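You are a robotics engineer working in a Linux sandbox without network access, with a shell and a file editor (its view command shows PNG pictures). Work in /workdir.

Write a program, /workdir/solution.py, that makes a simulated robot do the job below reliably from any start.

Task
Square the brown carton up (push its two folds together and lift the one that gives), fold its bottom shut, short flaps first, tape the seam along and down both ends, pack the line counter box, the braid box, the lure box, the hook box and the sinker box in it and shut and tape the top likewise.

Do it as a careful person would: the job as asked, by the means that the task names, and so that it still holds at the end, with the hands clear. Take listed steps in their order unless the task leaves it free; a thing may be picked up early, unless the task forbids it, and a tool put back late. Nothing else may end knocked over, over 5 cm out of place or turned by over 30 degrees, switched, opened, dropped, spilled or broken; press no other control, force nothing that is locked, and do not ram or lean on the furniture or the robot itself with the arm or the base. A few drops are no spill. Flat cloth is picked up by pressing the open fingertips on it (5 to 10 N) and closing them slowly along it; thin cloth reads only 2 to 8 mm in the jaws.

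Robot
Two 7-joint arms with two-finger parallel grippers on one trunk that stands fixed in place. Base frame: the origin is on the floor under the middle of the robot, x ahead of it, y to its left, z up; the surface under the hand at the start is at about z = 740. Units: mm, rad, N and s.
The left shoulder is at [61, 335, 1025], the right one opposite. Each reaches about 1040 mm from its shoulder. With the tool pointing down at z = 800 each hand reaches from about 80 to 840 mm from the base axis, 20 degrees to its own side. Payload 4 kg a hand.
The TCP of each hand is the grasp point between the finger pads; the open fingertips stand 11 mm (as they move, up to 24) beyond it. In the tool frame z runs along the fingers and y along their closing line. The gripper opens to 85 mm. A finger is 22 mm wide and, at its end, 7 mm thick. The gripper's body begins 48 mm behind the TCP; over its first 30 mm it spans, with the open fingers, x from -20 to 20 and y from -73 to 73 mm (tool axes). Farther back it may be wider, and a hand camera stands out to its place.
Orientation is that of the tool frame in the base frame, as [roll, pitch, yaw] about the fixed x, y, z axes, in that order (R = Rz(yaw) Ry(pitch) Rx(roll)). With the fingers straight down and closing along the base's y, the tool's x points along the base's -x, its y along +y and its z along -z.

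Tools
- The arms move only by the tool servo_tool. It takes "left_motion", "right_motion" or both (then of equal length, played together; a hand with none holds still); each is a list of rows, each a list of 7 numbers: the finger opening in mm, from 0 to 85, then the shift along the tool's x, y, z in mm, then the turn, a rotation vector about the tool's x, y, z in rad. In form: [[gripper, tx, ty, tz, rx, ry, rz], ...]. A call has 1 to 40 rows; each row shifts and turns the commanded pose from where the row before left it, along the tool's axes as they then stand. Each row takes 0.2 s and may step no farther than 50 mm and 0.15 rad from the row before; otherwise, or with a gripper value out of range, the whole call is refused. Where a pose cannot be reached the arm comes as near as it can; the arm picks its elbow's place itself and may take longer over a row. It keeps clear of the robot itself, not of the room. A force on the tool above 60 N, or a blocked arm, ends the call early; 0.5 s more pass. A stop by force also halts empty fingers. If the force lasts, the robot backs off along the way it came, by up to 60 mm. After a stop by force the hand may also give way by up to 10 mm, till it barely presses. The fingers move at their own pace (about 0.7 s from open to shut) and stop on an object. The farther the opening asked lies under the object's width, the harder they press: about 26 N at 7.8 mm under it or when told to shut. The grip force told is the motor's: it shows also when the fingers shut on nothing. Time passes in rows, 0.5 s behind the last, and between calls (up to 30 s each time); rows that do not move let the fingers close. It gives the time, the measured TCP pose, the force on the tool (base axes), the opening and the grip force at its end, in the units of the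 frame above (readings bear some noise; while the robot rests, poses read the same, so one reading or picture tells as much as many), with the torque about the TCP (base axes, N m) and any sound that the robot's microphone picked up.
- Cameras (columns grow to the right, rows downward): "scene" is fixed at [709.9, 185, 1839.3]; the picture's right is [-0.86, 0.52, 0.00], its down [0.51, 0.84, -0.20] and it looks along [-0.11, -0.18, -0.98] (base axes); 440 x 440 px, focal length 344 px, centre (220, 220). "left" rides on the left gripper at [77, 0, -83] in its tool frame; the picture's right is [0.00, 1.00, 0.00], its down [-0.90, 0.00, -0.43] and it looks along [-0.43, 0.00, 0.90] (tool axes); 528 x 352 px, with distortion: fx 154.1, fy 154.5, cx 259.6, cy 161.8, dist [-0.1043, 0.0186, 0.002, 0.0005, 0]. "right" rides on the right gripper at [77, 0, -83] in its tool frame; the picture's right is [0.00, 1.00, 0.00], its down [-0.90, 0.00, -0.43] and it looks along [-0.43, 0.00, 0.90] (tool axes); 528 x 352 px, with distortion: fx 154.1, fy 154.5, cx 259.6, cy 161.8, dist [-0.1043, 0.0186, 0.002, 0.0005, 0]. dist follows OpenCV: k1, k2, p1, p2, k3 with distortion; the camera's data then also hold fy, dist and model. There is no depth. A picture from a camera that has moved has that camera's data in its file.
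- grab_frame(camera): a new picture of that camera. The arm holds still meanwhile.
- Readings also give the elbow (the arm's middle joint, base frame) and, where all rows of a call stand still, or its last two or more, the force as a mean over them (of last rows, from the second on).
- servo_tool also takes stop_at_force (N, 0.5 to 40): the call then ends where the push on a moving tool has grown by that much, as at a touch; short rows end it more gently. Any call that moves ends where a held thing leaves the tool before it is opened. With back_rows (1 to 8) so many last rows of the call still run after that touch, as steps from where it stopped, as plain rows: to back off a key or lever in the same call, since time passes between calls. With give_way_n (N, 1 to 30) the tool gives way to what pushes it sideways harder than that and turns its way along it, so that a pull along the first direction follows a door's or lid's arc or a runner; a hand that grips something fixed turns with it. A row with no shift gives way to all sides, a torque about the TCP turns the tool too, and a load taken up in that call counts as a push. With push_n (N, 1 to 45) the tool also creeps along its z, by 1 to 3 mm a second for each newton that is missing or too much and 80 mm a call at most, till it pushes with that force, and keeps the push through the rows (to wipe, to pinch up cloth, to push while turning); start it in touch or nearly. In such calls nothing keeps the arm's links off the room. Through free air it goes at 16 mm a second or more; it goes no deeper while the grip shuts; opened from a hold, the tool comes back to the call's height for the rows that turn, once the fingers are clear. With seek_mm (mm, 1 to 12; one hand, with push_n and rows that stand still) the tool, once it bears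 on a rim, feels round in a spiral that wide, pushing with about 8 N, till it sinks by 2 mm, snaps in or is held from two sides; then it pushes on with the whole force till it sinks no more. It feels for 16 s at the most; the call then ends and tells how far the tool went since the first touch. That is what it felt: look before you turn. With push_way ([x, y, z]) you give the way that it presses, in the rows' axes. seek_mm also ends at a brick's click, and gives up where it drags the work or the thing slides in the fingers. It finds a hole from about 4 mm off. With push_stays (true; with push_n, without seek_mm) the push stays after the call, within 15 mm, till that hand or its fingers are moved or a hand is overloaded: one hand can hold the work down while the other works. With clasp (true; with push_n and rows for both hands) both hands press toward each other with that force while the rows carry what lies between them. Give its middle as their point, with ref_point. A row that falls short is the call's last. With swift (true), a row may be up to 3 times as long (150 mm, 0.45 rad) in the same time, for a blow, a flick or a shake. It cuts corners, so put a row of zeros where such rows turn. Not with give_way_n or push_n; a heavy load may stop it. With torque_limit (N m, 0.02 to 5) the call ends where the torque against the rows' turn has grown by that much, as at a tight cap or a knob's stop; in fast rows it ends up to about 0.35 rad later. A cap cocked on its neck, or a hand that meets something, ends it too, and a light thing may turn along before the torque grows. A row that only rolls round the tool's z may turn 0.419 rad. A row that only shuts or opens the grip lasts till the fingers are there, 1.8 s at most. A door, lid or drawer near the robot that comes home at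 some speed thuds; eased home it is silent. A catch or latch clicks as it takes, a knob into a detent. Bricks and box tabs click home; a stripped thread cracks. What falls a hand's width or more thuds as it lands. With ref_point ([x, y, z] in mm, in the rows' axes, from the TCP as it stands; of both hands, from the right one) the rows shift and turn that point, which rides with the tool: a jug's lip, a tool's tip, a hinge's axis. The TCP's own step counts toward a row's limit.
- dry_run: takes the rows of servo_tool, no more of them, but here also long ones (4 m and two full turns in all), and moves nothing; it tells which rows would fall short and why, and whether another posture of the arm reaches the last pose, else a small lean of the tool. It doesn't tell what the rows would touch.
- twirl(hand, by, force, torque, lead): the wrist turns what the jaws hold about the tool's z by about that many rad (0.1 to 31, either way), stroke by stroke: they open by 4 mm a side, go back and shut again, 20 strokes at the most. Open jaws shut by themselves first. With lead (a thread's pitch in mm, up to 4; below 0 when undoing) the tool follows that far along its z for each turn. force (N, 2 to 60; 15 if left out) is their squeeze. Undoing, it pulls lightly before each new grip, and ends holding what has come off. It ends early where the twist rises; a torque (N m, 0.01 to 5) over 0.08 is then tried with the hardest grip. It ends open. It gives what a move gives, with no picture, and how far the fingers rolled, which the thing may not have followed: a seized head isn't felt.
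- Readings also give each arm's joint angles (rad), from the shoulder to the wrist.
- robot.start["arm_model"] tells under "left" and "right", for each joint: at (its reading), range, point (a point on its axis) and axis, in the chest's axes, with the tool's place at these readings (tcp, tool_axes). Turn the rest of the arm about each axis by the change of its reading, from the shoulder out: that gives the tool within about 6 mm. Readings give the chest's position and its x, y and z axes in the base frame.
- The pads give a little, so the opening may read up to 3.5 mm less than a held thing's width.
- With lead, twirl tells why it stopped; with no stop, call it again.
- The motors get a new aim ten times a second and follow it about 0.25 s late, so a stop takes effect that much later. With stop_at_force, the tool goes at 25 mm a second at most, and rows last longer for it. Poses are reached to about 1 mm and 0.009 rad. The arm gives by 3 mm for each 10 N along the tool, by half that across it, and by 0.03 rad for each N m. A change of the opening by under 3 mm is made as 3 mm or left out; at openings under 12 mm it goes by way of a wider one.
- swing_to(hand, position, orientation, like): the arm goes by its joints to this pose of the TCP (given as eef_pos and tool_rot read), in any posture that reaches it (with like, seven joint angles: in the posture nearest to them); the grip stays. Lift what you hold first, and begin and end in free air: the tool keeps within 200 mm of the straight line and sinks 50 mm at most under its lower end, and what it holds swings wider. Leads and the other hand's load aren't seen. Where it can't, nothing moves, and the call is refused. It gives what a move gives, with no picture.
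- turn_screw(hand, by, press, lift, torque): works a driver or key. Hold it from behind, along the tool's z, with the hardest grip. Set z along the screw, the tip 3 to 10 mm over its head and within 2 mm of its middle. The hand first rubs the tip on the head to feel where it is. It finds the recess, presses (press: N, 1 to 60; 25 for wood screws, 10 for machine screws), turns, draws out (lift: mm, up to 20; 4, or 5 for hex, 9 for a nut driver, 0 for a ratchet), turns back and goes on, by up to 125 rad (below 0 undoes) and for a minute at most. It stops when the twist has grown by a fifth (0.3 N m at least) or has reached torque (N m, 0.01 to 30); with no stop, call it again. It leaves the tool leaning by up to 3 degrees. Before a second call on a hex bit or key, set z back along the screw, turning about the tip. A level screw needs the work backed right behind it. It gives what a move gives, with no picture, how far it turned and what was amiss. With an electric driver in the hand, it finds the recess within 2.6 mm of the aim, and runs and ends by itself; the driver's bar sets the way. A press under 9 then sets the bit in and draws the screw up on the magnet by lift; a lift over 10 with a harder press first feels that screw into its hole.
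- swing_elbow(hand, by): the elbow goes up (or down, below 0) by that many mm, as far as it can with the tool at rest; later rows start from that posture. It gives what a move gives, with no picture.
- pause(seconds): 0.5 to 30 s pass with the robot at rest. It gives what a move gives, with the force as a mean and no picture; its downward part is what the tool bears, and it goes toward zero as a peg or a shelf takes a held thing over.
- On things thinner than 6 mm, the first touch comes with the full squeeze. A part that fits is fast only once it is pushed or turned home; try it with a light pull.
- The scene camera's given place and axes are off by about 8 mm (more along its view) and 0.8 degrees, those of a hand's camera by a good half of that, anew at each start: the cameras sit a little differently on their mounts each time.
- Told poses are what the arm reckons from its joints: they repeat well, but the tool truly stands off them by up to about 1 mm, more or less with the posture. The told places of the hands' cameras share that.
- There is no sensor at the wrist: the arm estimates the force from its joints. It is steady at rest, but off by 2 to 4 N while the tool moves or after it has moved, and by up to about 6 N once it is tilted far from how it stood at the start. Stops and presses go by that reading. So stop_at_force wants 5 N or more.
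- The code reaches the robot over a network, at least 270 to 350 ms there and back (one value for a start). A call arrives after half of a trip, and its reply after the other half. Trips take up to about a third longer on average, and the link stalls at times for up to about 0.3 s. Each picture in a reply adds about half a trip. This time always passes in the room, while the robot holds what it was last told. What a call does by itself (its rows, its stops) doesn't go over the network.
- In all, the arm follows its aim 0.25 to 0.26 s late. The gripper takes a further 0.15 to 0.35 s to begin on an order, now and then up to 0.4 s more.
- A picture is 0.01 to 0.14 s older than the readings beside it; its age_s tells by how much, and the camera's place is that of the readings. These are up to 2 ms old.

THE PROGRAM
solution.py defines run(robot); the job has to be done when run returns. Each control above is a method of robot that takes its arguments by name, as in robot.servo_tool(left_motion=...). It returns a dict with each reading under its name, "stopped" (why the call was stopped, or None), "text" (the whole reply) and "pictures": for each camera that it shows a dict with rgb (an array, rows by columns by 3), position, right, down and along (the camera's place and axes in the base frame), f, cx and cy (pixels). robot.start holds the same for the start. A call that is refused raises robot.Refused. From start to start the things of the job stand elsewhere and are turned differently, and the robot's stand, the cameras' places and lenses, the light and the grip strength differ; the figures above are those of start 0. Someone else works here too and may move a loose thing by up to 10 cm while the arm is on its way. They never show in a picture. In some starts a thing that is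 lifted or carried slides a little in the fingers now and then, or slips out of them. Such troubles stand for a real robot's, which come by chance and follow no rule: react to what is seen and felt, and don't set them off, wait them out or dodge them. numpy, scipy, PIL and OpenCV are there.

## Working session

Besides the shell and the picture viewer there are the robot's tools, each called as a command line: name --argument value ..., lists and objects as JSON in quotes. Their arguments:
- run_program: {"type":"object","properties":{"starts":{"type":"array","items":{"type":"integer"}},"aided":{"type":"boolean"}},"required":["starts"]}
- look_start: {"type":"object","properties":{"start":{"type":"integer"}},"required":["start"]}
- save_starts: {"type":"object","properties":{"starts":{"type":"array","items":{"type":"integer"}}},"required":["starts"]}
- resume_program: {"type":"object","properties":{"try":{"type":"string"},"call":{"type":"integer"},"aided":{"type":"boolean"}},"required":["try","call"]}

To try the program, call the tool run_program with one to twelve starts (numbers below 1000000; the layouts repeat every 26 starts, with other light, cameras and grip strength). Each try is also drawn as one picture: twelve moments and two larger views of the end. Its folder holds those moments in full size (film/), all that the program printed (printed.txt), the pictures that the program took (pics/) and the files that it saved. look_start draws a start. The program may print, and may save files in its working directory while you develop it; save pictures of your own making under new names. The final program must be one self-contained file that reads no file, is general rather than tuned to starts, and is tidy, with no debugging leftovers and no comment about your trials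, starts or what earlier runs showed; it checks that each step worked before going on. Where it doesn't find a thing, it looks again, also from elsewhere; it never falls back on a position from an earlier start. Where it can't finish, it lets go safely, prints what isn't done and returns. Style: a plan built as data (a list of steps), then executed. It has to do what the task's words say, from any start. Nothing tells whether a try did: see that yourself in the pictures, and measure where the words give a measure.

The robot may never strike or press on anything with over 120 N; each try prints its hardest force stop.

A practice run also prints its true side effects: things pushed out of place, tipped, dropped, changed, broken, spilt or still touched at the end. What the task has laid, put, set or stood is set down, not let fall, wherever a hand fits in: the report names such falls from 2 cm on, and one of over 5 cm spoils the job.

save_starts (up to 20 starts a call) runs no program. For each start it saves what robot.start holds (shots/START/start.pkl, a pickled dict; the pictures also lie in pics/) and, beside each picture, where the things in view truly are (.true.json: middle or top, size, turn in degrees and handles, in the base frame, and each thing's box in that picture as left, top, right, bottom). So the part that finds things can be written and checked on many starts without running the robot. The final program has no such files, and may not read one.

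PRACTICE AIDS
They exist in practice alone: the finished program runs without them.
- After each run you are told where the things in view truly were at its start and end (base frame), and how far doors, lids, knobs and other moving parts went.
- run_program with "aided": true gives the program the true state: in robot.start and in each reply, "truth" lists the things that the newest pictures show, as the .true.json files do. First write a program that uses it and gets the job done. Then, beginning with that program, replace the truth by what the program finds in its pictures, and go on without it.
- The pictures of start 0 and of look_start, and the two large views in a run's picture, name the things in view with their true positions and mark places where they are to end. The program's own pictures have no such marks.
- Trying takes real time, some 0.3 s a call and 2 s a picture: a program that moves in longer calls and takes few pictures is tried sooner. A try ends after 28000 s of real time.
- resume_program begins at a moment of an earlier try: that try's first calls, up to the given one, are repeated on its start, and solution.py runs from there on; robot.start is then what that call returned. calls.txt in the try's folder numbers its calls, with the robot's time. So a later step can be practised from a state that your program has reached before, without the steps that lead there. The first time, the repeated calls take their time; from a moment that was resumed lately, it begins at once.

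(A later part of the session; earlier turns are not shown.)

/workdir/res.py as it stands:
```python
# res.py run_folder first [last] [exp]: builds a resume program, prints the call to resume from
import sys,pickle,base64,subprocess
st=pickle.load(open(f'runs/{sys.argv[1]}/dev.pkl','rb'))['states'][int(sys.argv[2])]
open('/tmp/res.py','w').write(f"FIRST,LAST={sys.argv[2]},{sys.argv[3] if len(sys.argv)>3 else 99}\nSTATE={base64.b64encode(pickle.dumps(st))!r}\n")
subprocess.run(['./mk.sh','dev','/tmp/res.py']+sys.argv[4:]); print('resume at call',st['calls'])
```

```bash
cd /workdir && wc -l src/* dev/shim.py fake.py res.py && cat mk.sh && cat src/10_geometry.py src/20_arms.py
```

```text
  127 src/10_geometry.py
  270 src/20_arms.py
  119 src/30_things.py
  275 src/40_sight.py
  188 src/50_job.py
  185 src/60_square.py
  353 src/70_shut.py
  114 src/80_pack.py
   42 src/90_plan.py
  114 dev/shim.py
   81 fake.py
    5 res.py
 1873 total
#!/bin/bash
# mk.sh: final; mk.sh dev [exp.py]: with the shim
cd /workdir
if [ "$1" = dev ]; then shift
{ cat src/*.py; python3 - <<'P'
import pickle
d=pickle.load(open('/workdir/shots/0/start.pkl','rb'))
print('\nSTART0 =',{k:d[k] for k in ('arm_model','chest position','chest axes')})
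P
cat dev/shim.py "$@"; } > solution.py
else cat src/*.py > solution.py; fi
cat src/*.py > lib.py
python3 -m py_compile solution.py
"""Square a flat carton, shut and tape its bottom, pack five boxes and shut and tape its top.

Lengths are in mm, angles in degrees unless they are joint angles, and poses are 4 x 4
matrices in the base frame.  The job is the list PLAN at the end of this file.
"""
import itertools
import re

import cv2
import numpy as np
from scipy.spatial.transform import Rotation

HANDS = ('left', 'right')
TABLE = 740.0
X, Y, Z = np.eye(3)


class Trouble(Exception):
    """A step could not be done."""


# ---------------------------------------------------------------- geometry

def vec(*values):
    return np.array(values, float)


def unit(v):
    return np.asarray(v, float) / np.linalg.norm(v)


def sin(degrees):
    return np.sin(np.radians(degrees))


def cos(degrees):
    return np.cos(np.radians(degrees))


def from_rotvec(v):
    return cv2.Rodrigues(np.asarray(v, float))[0]


def to_rotvec(R):
    return Rotation.from_matrix(R).as_rotvec()


def turn(axis, degrees):
    return from_rotvec(axis * np.radians(degrees))


def frame(z, x):
    """The rotation whose z axis is z and whose x axis is as near to x as it can be."""
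    z = unit(z)
    x = unit(x - z * (x @ z))
    return np.column_stack([x, np.cross(z, x), z])


def pose(place=(0, 0, 0), rotation=np.eye(3)):
    M = np.eye(4)
    M[:3, :3], M[:3, 3] = rotation, place
    return M


def upright(x, y, z, yaw):
    return pose((x, y, z), turn(Z, yaw))


def yaw_of(M):
    return np.degrees(np.arctan2(M[1, 0], M[0, 0]))


def inverse(M):
    return pose(-M[:3, :3].T @ M[:3, 3], M[:3, :3].T)


def apply(M, points):
    return np.asarray(points, float) @ M[:3, :3].T + M[:3, 3]


def raised(M, height):
    return pose(M[:3, 3] + height * Z, M[:3, :3])


def between(A, B, share):
    step = to_rotvec(A[:3, :3].T @ B[:3, :3])
    return pose(A[:3, 3] + share * (B[:3, 3] - A[:3, 3]), A[:3, :3] @ from_rotvec(share * step))


def apart(A, B):
    """Distance and angle between two poses."""
    angle = np.linalg.norm(to_rotvec(A[:3, :3].T @ B[:3, :3]))
    return np.linalg.norm(B[:3, 3] - A[:3, 3]), np.degrees(angle)


def in_steps(A, B, shift, angle):
    """How many steps of at most this shift and angle lead from A to B."""
    distance, turned = apart(A, B)
    return int(max(1, np.ceil(max(distance / shift, turned / angle) - 1e-6)))


def block(M, x, y, z):
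    """A cuboid that spans these ranges in the frame M, as its middle's pose and half sizes."""
    low, high = np.array([x, y, z], float).T
    return M @ pose((low + high) / 2), np.abs(high - low) / 2


def rod(a, b, radius):
    M = pose(a, frame(b - a, vec(0.1, 0.2, 1)))
    return block(M, (-radius, radius), (-radius, radius), (0, np.linalg.norm(b - a)))


def distances(points, blocks):
    """Each point's distance from the nearest block, below 0 inside one."""
    nearest = np.full(len(points), 999.0)
    for M, half in blocks:
        out = np.abs((points - M[:3, 3]) @ M[:3, :3]) - half
        nearest = np.minimum(nearest, np.linalg.norm(np.maximum(out, 0), axis=1) + np.minimum(out.max(1), 0))
    return nearest


def outline(blocks, count=7):
    """Points along the edges of blocks."""
    steps = np.linspace(-1, 1, count)
    edges = np.array([np.roll((t, a, b), k) for t in steps for a in (-1, 1) for b in (-1, 1) for k in range(3)])
    return np.concatenate([apply(M, edges * half) for M, half in blocks] + [np.empty((0, 3))])


# ---------------------------------------------------------------- the arms

WRIST = 309.5                 # from the wrist's centre to the TCP
LENS = vec(77, 0, -83)        # the hand camera in the tool frame
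DOWN = frame(-Z, X)


def tip(opening):
    """How far the fingertips stand beyond the TCP."""
    return 24 - 57 * (1 - np.sqrt(1 - (opening / 114 - 0.11) ** 2))


def hand_at(place, rotation, point):
    """The tool pose that brings this point of the hand to a place."""
    return pose(place - rotation @ np.asarray(point, float), rotation)


def hand_on(place, normal, rotation, opening=0):
    """The tool pose in which the fingertips' nearest edge touches a surface."""
    stand_off = 11 * abs(normal @ rotation[:, 0]) + (opening / 2 + 7) * abs(normal @ rotation[:, 1])
    return hand_at(place + stand_off * normal, rotation, (0, 0, tip(opening)))


def camera_at(place, target, up=Z):
    return hand_at(place, frame(target - place, up), LENS)


def hand_points(opening):
    """Points on the hand's outline in the tool frame."""
    half, end = opening / 2, tip(opening)
    lower, upper = min(half + 33, 73), 63 + opening / 9
    profile = np.array([(11, half, end), (11, half + 7, end), (11, half + 9, -12), (18, half + 12, -18),
                        (18, lower, -21), (18, upper, -78)])
    finger = [*np.linspace(profile[:-1], profile[1:], 4).reshape(-1, 3), (20, 15, -48)]
    fittings = [(88, 13, -82), (99, 13, -100), (-56, 22, -80), (-56, 22, -116), (84, 47, -140), (84, 47, -162)]
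    return np.array([(sx * x, sy * y, z) for x, y, z in finger for sx in (1, -1) for sy in (1, -1)]
                    + [(x, sy * y, z) for x, y, z in fittings for sy in (1, -1)]
                    + [(39 * cos(a), 39 * sin(a), -s) for s in range(100, 290, 20) for a in range(0, 360, 45)], float)


class Chain:
    """Kinematics of one arm."""

    def __init__(self, start, hand):
        model = start['arm_model'][hand]
        chest = pose(start['chest position'], np.array(start['chest axes']).T)
        self.zero = np.array(model['at'])
        self.low, self.high = np.array(model['range']).T
        self.points = apply(chest, model['point'])
        self.axes = np.array([chest[:3, :3] @ unit(axis) for axis in model['axis']])
        x, _, z = np.array(model['tool_axes'])
        self.tool = chest @ pose(model['tcp'], frame(z, x))
        self.shoulder = self.points[1]

    def forward(self, q):
        """The tool's pose, and each joint's place and axis."""
        R, shift = np.eye(3), np.zeros(3)
        points, axes = np.empty((7, 3)), np.empty((7, 3))
        for i in range(7):
            points[i], axes[i] = R @ self.points[i] + shift, R @ self.axes[i]
            R = R @ from_rotvec(self.axes[i] * (q[i] - self.zero[i]))
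            shift = points[i] - R @ self.points[i]
        return pose(shift, R) @ self.tool, points, axes

    def solve(self, goal, q, rounds, centring=0.0):
        """Joint angles near q that reach the goal, or None."""
        low, high = self.low + 0.03, self.high - 0.03
        for k in range(rounds):
            M, points, axes = self.forward(q)
            error = np.r_[(goal[:3, 3] - M[:3, 3]) / 300, to_rotvec(goal[:3, :3] @ M[:3, :3].T)]
            if np.linalg.norm(error) < 1e-3 and (k > 8 or not centring):
                break
            J = np.vstack([np.cross(axes, M[:3, 3] - points).T / 300, axes.T])
            pull = -centring * ((2 * q - low - high) / (high - low)) ** 5 * (np.arange(7) != 3)
            for _ in range(2):
                step = pull + J.T @ np.linalg.solve(J @ J.T + 1e-3 * np.eye(6), error - J @ pull)
                stuck = ((q >= high) & (step > 0)) | ((q <= low) & (step < 0))
                if not stuck.any():
                    break
                J = J * ~stuck
            q = np.clip(q + step * min(1, 0.4 / (np.abs(step).max() + 1e-9)), low, high)
        return q if np.linalg.norm(error) < 7e-3 else None

    def follow(self, path, q):
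        """The postures along a path, or None where it leaves the arm's reach."""
        track = [q]
        for A, B in zip(path, path[1:]):
            count = in_steps(A, B, 60, 18)
            for i in range(count):
                q = self.solve(between(A, B, (i + 1) / count), q, 16)
                if q is None:
                    return None
                track.append(q)
        return np.array(track)

    def ease(self, track):
        """A mark for postures: high for joints far from their ends and an elbow held up."""
        room = np.minimum(track - self.low, self.high - track).min()
        elbow = min(self.forward(q)[1][3, 2] for q in track[::3])
        return min(room, 0.35) + (min(elbow, 1250) - 1250) / 1000

    def postures(self, path, now):
        """Postures at the start of a path from which it can be followed, the best first."""
        seeds = [vec(a, 0.8, -a, 1.2, b, c, d) for a in (-0.5, 0.5) for b, c in ((0, 1), (0, -1), (1.8, 1), (-1.8, 1))
                 for d in (-1.8, 1.8)]
        found = []
        for seed in [now] + seeds:
            q = self.solve(path[0], seed, 60, centring=0.1)
            if q is not None and q[1] > -0.3 and all(np.abs(q - other).max() > 0.3 for _, other in found):
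                track = self.follow(path, q)
                if track is not None:
                    found.append((self.ease(track) - 0.02 * np.abs(q - now).max(), q))
        return [q for _, q in sorted(found, key=lambda item: -item[0])]

    def spare_reach(self, *poses):
        """How much farther the arm could stretch at the worst of these tool poses."""
        return min(728 - np.linalg.norm(M[:3, 3] - WRIST * M[:3, 2] - self.shoulder) for M in poses)


class Arms:
    """Moves the two arms and keeps what they last told."""

    def __init__(self, robot, obstacles):
        self.robot, self.obstacles = robot, obstacles
        self.chain = {hand: Chain(robot.start, hand) for hand in HANDS}
        self.told = robot.start
        self.aim = {hand: self.pose(hand) for hand in HANDS}
        self.opening = dict.fromkeys(HANDS, 85)
        self.load = dict.fromkeys(HANDS, ())      # blocks in the tool frame of what each hand carries
        self.heard = ''

    def pose(self, hand):
        return pose(self.told[hand + '_eef_pos'], Rotation.from_euler('xyz', self.told[hand + '_tool_rot']).as_matrix())

    def joints(self, hand):
        return np.array(self.told[hand + '_joint angles'])

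    def force(self, hand):
        return np.array(self.told[hand + '_force'])

    def width(self, hand):
        return self.told[hand + '_grip_width']

    def body(self, hand):
        """Blocks that hold the arm and its hand."""
        M, joints = self.pose(hand), self.chain[hand].forward(self.joints(hand))[1]
        half = self.width(hand) / 2
        return [rod(joints[1], joints[3], 55), rod(joints[3], joints[5], 50),
                block(M, (-45, 45), (-45, 45), (-WRIST - 45, -80)), block(M, (-56, 99), (-30, 30), (-162, -85)),
                block(M, (-20, 20), (-72, 72), (-85, -15)),
                block(M, (-11, 11), (half, half + 9), (-15, 22)), block(M, (-11, 11), (-half - 9, -half), (-15, 22))]

    def note(self, reply):
        self.told = reply
        self.heard += ''.join(re.findall(r'heard:(.*)', reply['text']))

    def wait(self, seconds):
        for left in np.arange(seconds, 0, -30):
            self.note(self.robot.pause(seconds=float(min(left, 30))))

    def rows(self, hand, poses):
        steps = [inverse(A) @ B for A, B in zip([self.aim[hand]] + poses, poses)]
        return [[float(v) for v in (self.opening[hand], *S[:3, 3], *to_rotvec(S[:3, :3]))] for S in steps]

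    def go(self, speed=150, spin=34, rest=0, guard=None, **ways):
        """Lead the named hands through poses together, at mm/s and degrees/s.  False if it ended early."""
        ways = {hand: way if isinstance(way, list) else [way] for hand, way in ways.items()}
        plan = {hand: [self.aim[hand]] for hand in ways}
        for k in range(max(map(len, ways.values()))):
            legs = {hand: (plan[hand][-1], way[min(k, len(way) - 1)]) for hand, way in ways.items()}
            count = max(in_steps(*leg, speed / 5, spin / 5) for leg in legs.values())
            for hand, leg in legs.items():
                plan[hand] += [between(*leg, (i + 1) / count) for i in range(count)]
        plan = {hand: poses[1:] + poses[-1:] * rest for hand, poses in plan.items()}
        options = {'stop_at_force': guard} if guard else {}
        while all(plan.values()):
            self.note(self.robot.servo_tool(
                **{hand + '_motion': self.rows(hand, poses[:40]) for hand, poses in plan.items()}, **options))
            stop, short = self.told['stopped'], 'out of reach' in self.told['text']
            for hand, poses in plan.items():
                self.aim[hand] = self.pose(hand) if stop or short else poses[:40][-1]
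            if not stop and not short:
                plan = {hand: poses[40:] for hand, poses in plan.items()}
            elif not short and 'left the tool' in stop and not any(self.load[hand] for hand in plan):
                # fingers that only push lose touch now and then, which is no reason to stop
                row = max(0, int(re.search(r'row (\d+)', stop).group(1)) - 1)
                plan = {hand: [between(self.aim[hand], poses[row], s) for s in (0.34, 0.67)] + poses[row:]
                        for hand, poses in plan.items()}
            else:
                return False
        return True

    def move(self, **how):
        """As go, for a move that has to run to its end."""
        if not self.go(**how):
            raise Trouble('a move ended early (%s)' % (self.told['stopped'] or 'out of reach'))

    def grip(self, **openings):
        self.opening.update(openings)
        self.go(rest=4, **{hand: self.aim[hand] for hand in openings})

    def reaches(self, hand, path):
        """Whether the robot itself can follow a path from its present posture."""
        poses = [self.aim[hand]] + path
        legs = [i + 1 for i in range(len(path))]
        length = np.cumsum([apart(poses[i - 1], poses[i]) for i in legs], axis=0)
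        count = min(40, int(((length[:, 0] < 3900) & (length[:, 1] < 700)).sum()))
        reply = self.robot.dry_run(**{hand + '_motion': self.rows(hand, path[:count])})
        return 'would fall short: row' not in reply['text']

    def clear(self, hand, track):
        """Whether arm, hand and load keep off everything in these postures, as far as the two ends do."""
        other = HANDS[1 - HANDS.index(hand)]
        blocks = self.obstacles() + self.body(other) + [(self.pose(other) @ M, half) for M, half in self.load[other]]
        shape = np.vstack([hand_points(self.opening[hand]), outline(self.load[hand], 4)])
        room = []
        for q in track:
            M, joints, _ = self.chain[hand].forward(q)
            arm = np.vstack([np.linspace(joints[2], joints[3], 4), np.linspace(joints[3], joints[5], 7)])
            room.append(min(distances(apply(M, shape), blocks).min(), distances(arm, blocks).min() - 48))
        return min(room) >= min(25, room[0] - 3, max(room[-1] - 3, 0))

    def travel(self, hand, path, by=()):
        """Bring a hand through free air to the start of a path, in a posture that suits all of the path."""
        goal = path[0]
        if self.glide(hand, path, by) or self.swing(hand, path):
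            return
        for lead in ([raised(goal, 90)], *([M] for M in by)):
            if self.swing(hand, lead + path) and self.glide(hand, path, ()):
                return
        for M in (raised(self.aim[hand], 90), *by):
            if (self.glide(hand, [M], (), -1) or self.swing(hand, [M])) and self.swing(hand, path):
                return
        if not self.glide(hand, path, by, -1):
            raise Trouble('the %s arm finds no way to %s' % (hand, goal[:3, 3].round()))

    def glide(self, hand, path, by, ease=0.1):
        """Go to the start of a path in the present posture, if that is good for it."""
        chain, start, goal = self.chain[hand], self.aim[hand], path[0]
        top = max(start[2, 3], goal[2, 3])
        over = [[raised(M, top + extra - M[2, 3]) for M in (start, goal)] for extra in (0, 60, 130)]
        for via in ([], *over, *([M] for M in by)):
            lead = chain.follow([start] + via + [goal], self.joints(hand))
            if lead is None or not self.clear(hand, lead):
                continue
            rest = chain.follow(path, lead[-1])
            if rest is not None and chain.ease(rest) > ease and self.reaches(hand, via + path):
                return self.go(**{hand: via + [goal]}, speed=220, spin=40)
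        return False

    def swing(self, hand, path):
        """Go to the start of a path by the joints, into a posture that is good for it."""
        goal = path[0]
        for q in self.chain[hand].postures(path, self.joints(hand))[:4]:
            if not self.clear(hand, np.linspace(self.joints(hand), q, 25)):
                continue
            try:
                self.note(self.robot.swing_to(
                    hand=hand, position=goal[:3, 3].tolist(), like=q.tolist(),
                    orientation=Rotation.from_matrix(goal[:3, :3]).as_euler('xyz').tolist()))
            except self.robot.Refused:
                continue
            self.aim[hand] = self.pose(hand) if self.told['stopped'] else goal
            if self.told['stopped']:
                return False
            if self.reaches(hand, path):
                return True
        return False
```

```bash
cd /workdir && cat src/30_things.py src/40_sight.py
```

```text
# ---------------------------------------------------------------- the things of the job

class Thing:
    """A shape whose state begins with x, y, z, yaw and two tilts, all taken from its anchor."""
    paint = None              # hue, how far it may differ, and the least vividness and brightness
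    label = 0.0               # how far white speaks for it
    colour_weights = (0.4, -0.25)   # of its colour on it and beside it, against its edges
    breadth = 16              # of a patch of its colour
    farthest = 1300           # from the robot's axis
    turns = range(0, 180, 12)  # yaws worth trying

    def __init__(self, name, state, spread):
        self.name, self.state, self.spread = name, vec(*state), vec(*spread)
        self.anchor = np.eye(4)

    def place(self):
        x, y, z, yaw, *tilt = self.state[:6]
        return self.anchor @ upright(x, y, z, yaw) @ pose(rotation=from_rotvec(np.radians([*tilt, 0])))

    def put(self, M):
        """Take it to stand level at this pose."""
        self.anchor, self.state[:6] = np.eye(4), (*M[:3, 3], yaw_of(M), 0, 0)

    def hold(self, M):
        """Take it to be held at this pose."""
        self.anchor, self.state[:6] = M, 0

    def bulk(self):
        return self.blocks()

    def coloured(self):
        return self.blocks()

    def rings(self):
        """Segments of round edges."""
        return np.empty((0, 2, 3))


class Box(Thing):
    label, farthest = 0.7, 830

    def __init__(self, name, size, paint):
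        super().__init__(name, (0, 0, TABLE + size[2] / 2, 0, 0, 0), (20, 20, 0, 20, 0, 0))
        self.size, self.paint = vec(*size), paint

    def blocks(self):
        return [(self.place(), self.size / 2)]


class Gun(Thing):
    """The tape gun on its side: x runs from the handle to the nose, and the origin is in the roll's middle."""
    paint, breadth, turns = (4, 10, 0.6, 165), 24, range(0, 360, 6)
    ROLLER = vec(105, -59.5, 0)

    def __init__(self):
        super().__init__('tape gun', (0, 0, TABLE + 29, 0, 0, 0), (20, 20, 0, 20, 0, 0))

    def blocks(self):
        return [block(self.place(), (-188, -62), (-41, -19), (-16, 16))]

    def coloured(self):
        return self.blocks() + [block(self.place(), (-32, 32), (-32, 32), (22, 24))]

    def bulk(self):
        M = self.place()
        return self.blocks() + [block(M, (-54, 54), (-54, 54), (-29, 26)), block(M, (-62, 118), (-72, -20), (-29, 28))]

    def rings(self):
        around = np.column_stack([cos(np.arange(0, 361, 15)), sin(np.arange(0, 361, 15)), np.zeros(25)])
        circles = [apply(self.place(), around * radius + 24 * Z) for radius in (37, 54)]
        return np.concatenate([np.stack([points[:-1], points[1:]], axis=1) for points in circles])


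class Carton(Thing):
    """The carton: x runs along its long walls and z along its tube.

    After the pose its state holds the angle between the walls, then how far the flaps at +x, +y, -x and -y
    are folded, first the four towards +z.  While it lies, the pose is that of the middle of the flat sheet:
    a point that stays in the lower long wall.
    """
    paint, breadth, turns = (36, 4, 0.55, 40), 80, range(-45, 135, 4)
    colour_weights = (0, -0.1)
    BOARD, FLAP = 4, 76
    LENGTH, WIDTH = 220, 150
    HINGE = (47, 51)          # height of the short and the long flaps' hinges over the middle

    def __init__(self):
        super().__init__('carton', (0, 0, TABLE + 4, 0, 0, 0, 2) + (0,) * 8, (20, 20, 0, 20) + (0,) * 11)
        self.lying = True

    @property
    def angle(self):
        return self.state[6]

    @property
    def flaps(self):
        return self.state[7:11]

    def middle(self):
        if not self.lying:
            return self.place()
        return self.place() @ pose(self.WIDTH / 2 * vec(1 - cos(self.angle), 0, sin(self.angle)), turn(X, -90))

    def blocks(self):
        K, across = self.middle(), vec(cos(self.angle), sin(self.angle), 0)
        parts = []
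        for side in range(4):
            sign, long = (1 if side < 2 else -1), side % 2
            along, out = (X, Y) if long else (across, np.cross(across, Z))
            half = (self.WIDTH, self.LENGTH)[long] / 2
            centre = sign * (self.WIDTH / 2 * across if long else self.LENGTH / 2 * X)
            wall = K @ pose(centre + sign * out * self.BOARD / 2, frame(Z, sign * out))
            parts.append((wall, vec(self.BOARD / 2, half, self.HINGE[long])))
            for up, folded in ((1, self.state[7 + side]), (-1, self.state[11 + side])):
                hinge = wall @ pose(up * self.HINGE[long] * Z, turn(Y, -up * folded))
                parts.append((hinge @ pose(up * self.FLAP / 2 * Z), vec(self.BOARD / 2, half - 2.5, self.FLAP / 2)))
        return parts


# ---------------------------------------------------------------- sight

MOUNT_SPREAD = {'scene': vec(6, 6, 12, 0.6, 0.6, 0.6), 'left': vec(3, 3, 5, 0.4, 0.4, 0.4),
                'right': vec(3, 3, 5, 0.4, 0.4, 0.4)}
EDGES = np.array([[np.roll((end, a, b), k) for end in (-1, 1)] for k in range(3) for a in (-1, 1) for b in (-1, 1)])
FACES = np.array([np.roll((a, b, side), k) for k in range(3) for side in (-1, 1)
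                  for a in (-0.7, 0, 0.7) for b in (-0.7, 0, 0.7)])


def first_hit(origin, ways, blocks):
    """After how many lengths of each way a ray from the origin first meets a block."""
    first = np.full(len(ways), np.inf)
    for M, half in blocks:
        start, step = (origin - M[:3, 3]) @ M[:3, :3], 1 / (ways @ M[:3, :3] + 1e-12)
        a, b = (-half - start) * step, (half - start) * step
        near, far = np.minimum(a, b).max(1), np.maximum(a, b).min(1)
        first = np.where((near < far) & (near > 0), np.minimum(first, near), first)
    return first


def sample(image, pixels, how=cv2.INTER_LINEAR):
    """The image's values at pixels; 0 outside it."""
    flat = np.clip(pixels, -9, 9999).astype(np.float32).reshape(-1, 2)
    padded = np.pad(flat, ((0, 256 - len(flat) % 256), (0, 0))).reshape(-1, 256, 2)
    values = cv2.remap(image, padded, None, how).reshape(padded.size // 2, -1)[:len(flat)]
    return values.reshape(pixels.shape[:-1] + image.shape[2:])


def blur(image, sigma):
    return cv2.GaussianBlur(image.astype(np.float32), (0, 0), sigma)


def wires(thing):
    """All edges of a thing as segments."""
    return np.concatenate([apply(M, EDGES * half) for M, half in thing.blocks()] + [thing.rings()])


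class View:
    """One picture, with the camera's place and the parts that the arms hide."""

    def __init__(self, camera, picture, mounts, arms):
        self.camera, self.mounts = camera, mounts
        self.told = pose(picture['position'], frame(vec(*picture['along']), vec(*picture['right'])))
        self.focus = vec(picture['f'], picture.get('fy', picture['f']))
        self.centre = vec(picture['cx'], picture['cy']) - 0.5
        self.warp = vec(*picture.get('dist', (0,) * 5))
        self.rgb = blur(picture['rgb'], 0.6)
        red, green, blue = logs = np.log(blur(self.rgb, 0.6) + 10).transpose(2, 0, 1)
        self.hue = np.degrees(np.arctan2(3 ** 0.5 * (green - blue), 2 * red - green - blue))
        self.vivid = np.ptp(logs, axis=0)
        tones = self.rgb @ np.float32([[0.33, 1.2, 0], [0.34, -1.2, 1.2], [0.33, 0, -1.2]])
        light = blur(tones[..., 0], 2)[..., None] + 25
        self.slopes = [cv2.Sobel(tones, -1, *way, scale=1 / 8) / light for way in ((1, 0), (0, 1))]
        rows, columns = np.mgrid[:len(red):4, :len(red[0]):4]
        depth = first_hit(self.place()[:3, 3], self.rays(np.dstack([columns, rows]) + 1.5).reshape(-1, 3), arms)
        depth = cv2.erode(np.minimum(depth, 9999).reshape(rows.shape).astype(np.float32), np.ones((3, 3)))
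        self.free = np.pad(depth.repeat(4, 0).repeat(4, 1)[4:len(red) - 4, 4:len(red[0]) - 4], 4)
        self.ridges = None

    def place(self):
        mount = self.mounts[self.camera]
        return self.told @ pose(mount[:3], from_rotvec(np.radians(mount[3:])))

    def bend(self, flat):
        k1, k2, p1, p2, k3 = self.warp
        x, y = flat[..., 0], flat[..., 1]
        r = x * x + y * y
        gain = 1 + r * (k1 + r * (k2 + r * k3)) + 2 * (p1 * y + p2 * x)
        return np.stack([x * gain + p2 * r, y * gain + p1 * r], axis=-1)

    def pixels(self, points):
        seen = apply(inverse(self.place()), points)
        flat = np.clip(seen[..., :2] / np.maximum(seen[..., 2:], 1), -4, 4)
        return self.centre + self.focus * self.bend(flat)

    def rays(self, pixels):
        flat = bent = (pixels - self.centre) / self.focus
        for _ in range(12):
            flat = flat + 0.7 * np.clip(bent - self.bend(flat), -0.3, 0.3)
        ways = np.concatenate([flat, np.ones_like(flat[..., :1])], axis=-1)
        return ways / np.linalg.norm(ways, axis=-1, keepdims=True) @ self.place()[:3, :3].T

    def shows(self, points, blocks=()):
        """Which points are in the picture and hidden neither by an arm nor by blocks."""
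        eye = self.place()[:3, 3]
        ways = points - eye
        before_arms = sample(self.free, self.pixels(points), cv2.INTER_NEAREST) > np.linalg.norm(ways, axis=-1)
        slim = [(M, half - 0.7) for M, half in blocks]
        return before_arms & (first_hit(eye, ways.reshape(-1, 3), slim) > 1).reshape(before_arms.shape)

    def painted(self, paint, label=0.0):
        """How well each pixel fits a colour, from 0 to 1; white counts as much as label says."""
        hue, spread, vivid, bright = paint
        off = (self.hue - hue + 180) % 360 - 180
        fits = np.clip(1.6 - np.abs(off) / spread, 0, 1) * np.clip(5 * self.vivid / vivid - 4, 0, 1)
        fits *= np.clip(3 * self.rgb.max(axis=2) / bright - 2, 0, 1)
        return np.maximum(fits, label * np.clip((self.rgb.min(axis=2) - 125) / 40, 0, 1)).astype(np.float32)

    def ridge_maps(self):
        """For eight directions, how much more an edge shows near each pixel than around it."""
        if self.ridges is None:
            steep = [np.linalg.norm(cos(a) * self.slopes[0] + sin(a) * self.slopes[1], axis=-1)
                     for a in np.arange(8) * 22.5]
            clear = [np.maximum(steep[k] - steep[k - 4], 0) for k in range(8)]
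            clear = [value / (value + 0.05) for value in clear]
            self.ridges = [blur(value, 1.2) - blur(value, 5) for value in clear]
        return self.ridges

    def edge_spots(self, thing, others=(), spacing=5):
        """Spots on the edges of a thing that should show, as numbers of segments and shares of their length."""
        eye, segments, blocks = self.place()[:3, 3], wires(thing), thing.blocks()
        wanted = []
        for M, half in blocks:
            sides = EDGES.mean(axis=1)
            facing = ((sides * apply(inverse(M), eye) > half) & (sides != 0)).sum(axis=1)
            wanted += list((facing == 1) | ((facing == 2) & (half.min() > 3)))
        wanted = np.r_[wanted, np.ones(len(segments) - len(wanted))] * (np.linalg.norm(np.diff(segments, axis=1)[:, 0], axis=1) > 6)
        length = np.linalg.norm(np.diff(self.pixels(segments), axis=1)[:, 0], axis=1)
        counts = (np.minimum(length / spacing + 0.5, 80 / spacing) * wanted).astype(int)
        number = np.repeat(np.arange(len(segments)), counts)
        share = np.concatenate([(np.arange(n) + 0.5) / n for n in counts])
        shown = self.shows(along(segments, number, share), blocks + list(others))
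        return number[shown], share[shown]

    def normals(self, segments, number, share):
        step = self.pixels(along(segments, number, share + 0.01)) - self.pixels(along(segments, number, share))
        return step[:, ::-1] * (1, -1) / (np.linalg.norm(step, axis=1, keepdims=True) + 1e-9)

    def colour_spots(self, thing, others=()):
        """Points that should show a thing's colour, and points just beside it that should not."""
        blocks, eye = thing.coloured(), self.place()[:3, 3]
        inside = np.concatenate([apply(M, FACES * half) for M, half in blocks])
        beside = outline([(M, half + 8) for M, half in blocks], 5)
        beside = beside[np.isinf(first_hit(eye, beside - eye, [(M, half + 5) for M, half in blocks]))]
        return inside[self.shows(inside, blocks + list(others))], beside[self.shows(beside, others)]

    def nearest_edges(self, pixels, normals, reach):
        """Along each normal: how far off the clearest edge within reach is, and how clear, from 0 to 1."""
        offsets = np.arange(-reach - 0.5, reach + 0.6, 0.5)
        spots = (pixels[:, None, None] + offsets[:, None, None] * normals[:, None, None]
                 + vec(-1.5, 0, 1.5)[:, None] * (normals[:, ::-1] * (1, -1))[:, None, None])
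        steep = np.linalg.norm(sum(sample(slope, spots).mean(axis=2) * normals[:, k, None, None]
                                   for k, slope in enumerate(self.slopes)), axis=-1)
        before, here, after = steep[:, :-2], steep[:, 1:-1], steep[:, 2:]
        clear = here ** 2 / (here ** 2 + 0.03 ** 2) * ((here >= before) & (here > after))
        peak = offsets[1:-1] + 0.25 * (after - before) / np.maximum(2 * here - before - after, 1e-9)
        best = np.arange(len(pixels)), np.argmax(clear * here ** 0.3 * np.exp(-(offsets[1:-1] / reach) ** 2), axis=1)
        return np.clip(peak[best], -reach, reach), clear[best]


def along(segments, number, share):
    return segments[number, 0] + share[:, None] * (segments[number, 1] - segments[number, 0])


def search(thing, views, span, step, turns, others=(), angle=3):
    """Shift a thing on a grid, and change one of its angles, to where its edges and its colour show best."""
    line = np.arange(-span, span + 0.1, step)
    grid = np.array([(x, y, 0) for x in line for y in line])
    shifts = (grid @ thing.anchor[:3, :3].T)[:, None]
    colours = [view.painted(thing.paint, thing.label) for view in views]
    first, best = thing.state.copy(), (-np.inf, None)
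    for turned in turns:
        thing.state[angle] = first[angle] + turned
        segments, marks = wires(thing), np.zeros(len(shifts))
        for view, colour in zip(views, colours):
            number, share = view.edge_spots(thing, others, 6)
            normals, points = view.normals(segments, number, share), along(segments, number, share)
            direction = np.round(np.degrees(np.arctan2(normals[:, 1], normals[:, 0])) / 22.5).astype(int) % 8
            pixels = view.pixels(points + shifts)
            marks += sum(sample(ridge, pixels[:, direction == k]).sum(axis=1) for k, ridge in enumerate(view.ridge_maps()))
            for weight, spots in zip(thing.colour_weights, view.colour_spots(thing, others)):
                marks += weight * sample(colour, view.pixels(spots + shifts)).sum(axis=1)
        if marks.max() > best[0]:
            best = marks.max(), thing.state + np.pad(grid[marks.argmax()], (0, len(first) - 3))
    thing.state = best[1]


def refine(things, views, others=(), reaches=(4, 3, 2, 1.5, 1.5), mounts=None):
    """Fit the states of things, and with mounts the cameras' too, to the edges in the pictures."""
    unknowns = [(thing.state, k, spread) for thing in things for k, spread in enumerate(thing.spread) if spread]
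    unknowns += [(mounts[name], k, spread) for name in mounts or () for k, spread in enumerate(MOUNT_SPREAD[name])]
    spreads = np.array([spread for _, _, spread in unknowns])
    expected = np.array([values[k] for values, k, _ in unknowns])
    expected[len(unknowns) - 6 * len(mounts or ()):] = 0
    for reach in reaches:
        sights, aims, weights = [], [], []
        for thing in things:
            segments = wires(thing)
            rest = list(others) + [part for other in things if other is not thing for part in other.blocks()]
            for view in views:
                spots = view.edge_spots(thing, rest)
                normals, pixels = view.normals(segments, *spots), view.pixels(along(segments, *spots))
                offsets, clear = view.nearest_edges(pixels, normals, reach)
                sights.append((thing, view, spots, normals))
                aims.append((pixels * normals).sum(axis=1) + offsets)
                weights.append(clear)

        def across():
            segments = {thing: wires(thing) for thing in things}
            return np.concatenate([(view.pixels(along(segments[thing], *spots)) * normals).sum(axis=1)
                                   for thing, view, spots, normals in sights])

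        now, slopes = across(), []
        for values, k, spread in unknowns:
            values[k] += 0.01 * spread
            slopes.append((across() - now) / 0.01)
            values[k] -= 0.01 * spread
        J, misses, step = np.array(slopes).T, np.concatenate(aims) - now, np.zeros(len(unknowns))
        strayed = (np.array([values[k] for values, k, _ in unknowns]) - expected) / spreads
        for _ in range(5):
            weight = np.concatenate(weights) / (1 + ((misses - J @ step) / (0.3 * reach)) ** 2)
            step = np.linalg.solve(J.T @ (J * weight[:, None]) + np.eye(len(step)), J.T @ (weight * misses) - strayed)
        for (values, k, spread), change in zip(unknowns, step):
            values[k] += change * spread


def agreement(thing, views, others=()):
    """The share of a thing's edges that the pictures bear out, and how much its colour stands out there."""
    segments, edges, colours = wires(thing), [np.zeros(6)], ([np.zeros(2)], [np.zeros(2)])
    for view in views:
        spots = view.edge_spots(thing, others)
        offsets, clear = view.nearest_edges(view.pixels(along(segments, *spots)), view.normals(segments, *spots), 2.5)
        edges.append(clear * np.exp(-offsets ** 2))
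        colour = view.painted(thing.paint, thing.label)
        for values, spots in zip(colours, view.colour_spots(thing, others)):
            values.append(sample(colour, view.pixels(spots)))
    return np.concatenate(edges).mean(), np.concatenate(colours[0]).mean() - np.concatenate(colours[1]).mean()


def patches(thing, views, others=()):
    """Places on the table at which the pictures show most of a thing's colour, the likeliest first."""
    x, y = np.mgrid[150:1250:6.0, -550:750:6.0]
    points = np.dstack([x, y, np.full_like(x, thing.state[2] + 8)])
    shown = [view.shows(points, others) & (np.hypot(x, y) < thing.farthest) for view in views]
    colour = sum(sample(view.painted(thing.paint), view.pixels(points)) * mask for view, mask in zip(views, shown))
    heat = blur(colour / (sum(shown) + 0.5), thing.breadth / 6)
    peaks = (heat == cv2.dilate(heat, np.ones((9, 9)))) & (heat > max(0.02, 0.2 * heat.max()))
    return points[peaks][np.argsort(-heat[peaks])][:5, :2]


def find(thing, views, others=()):
    """Look for a thing all over the table; gives the agreement at the best place."""
    first = thing.state.copy()
    best = (0, 0), first
    for patch in patches(thing, views, others):
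        thing.state = np.r_[patch, first[2], 0, first[4:]]
        search(thing, views, 32 + thing.breadth // 3, 8, thing.turns, others)
        search(thing, views, 9, 3, range(-6, 7, 2), others)
        refine([thing], views, others)
        marks = agreement(thing, views, others)
        if sum(marks) > sum(best[0]):
            best = marks, thing.state
        if marks[0] > 0.55 and marks[1] > 0.45:
            break
    thing.state = best[1]
    return best[0]


def border(view, near, side, lengths, distances_off):
    """Where the wood of the table ends on one side of a place: a frame whose y points off the wood."""
    red, _, blue = np.log(blur(view.rgb, 0.6) + 8).transpose(2, 0, 1)
    warmth, best = np.minimum(red - blue, 0.45), (-1, None)
    off, lengthwise = np.arange(distances_off[0] - 20, distances_off[1] + 20, 2.0), np.arange(*lengths, 6.0)
    for yaw in range(35, 56):
        M = upright(*near, TABLE, yaw)
        points = apply(M, np.dstack([*np.meshgrid(lengthwise, side * off), np.zeros((len(off), len(lengthwise)))]))
        warm, shown = sample(warmth, view.pixels(points)), view.shows(points)
        drop = sum(np.clip(warm[10 - k:-10 - k] - warm[10 + k:k - 10], -0.2, 0.2) for k in (2, 4, 8))
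        shown = shown[2:-18] & shown[18:-2]
        marks = (drop * shown).sum(axis=1) / (shown.sum(axis=1) + 5)
        if marks.max() > best[0]:
            best = marks.max(), M @ upright(0, side * off[10 + marks.argmax()], 0, 90 - 90 * side)
    return best[1]
```

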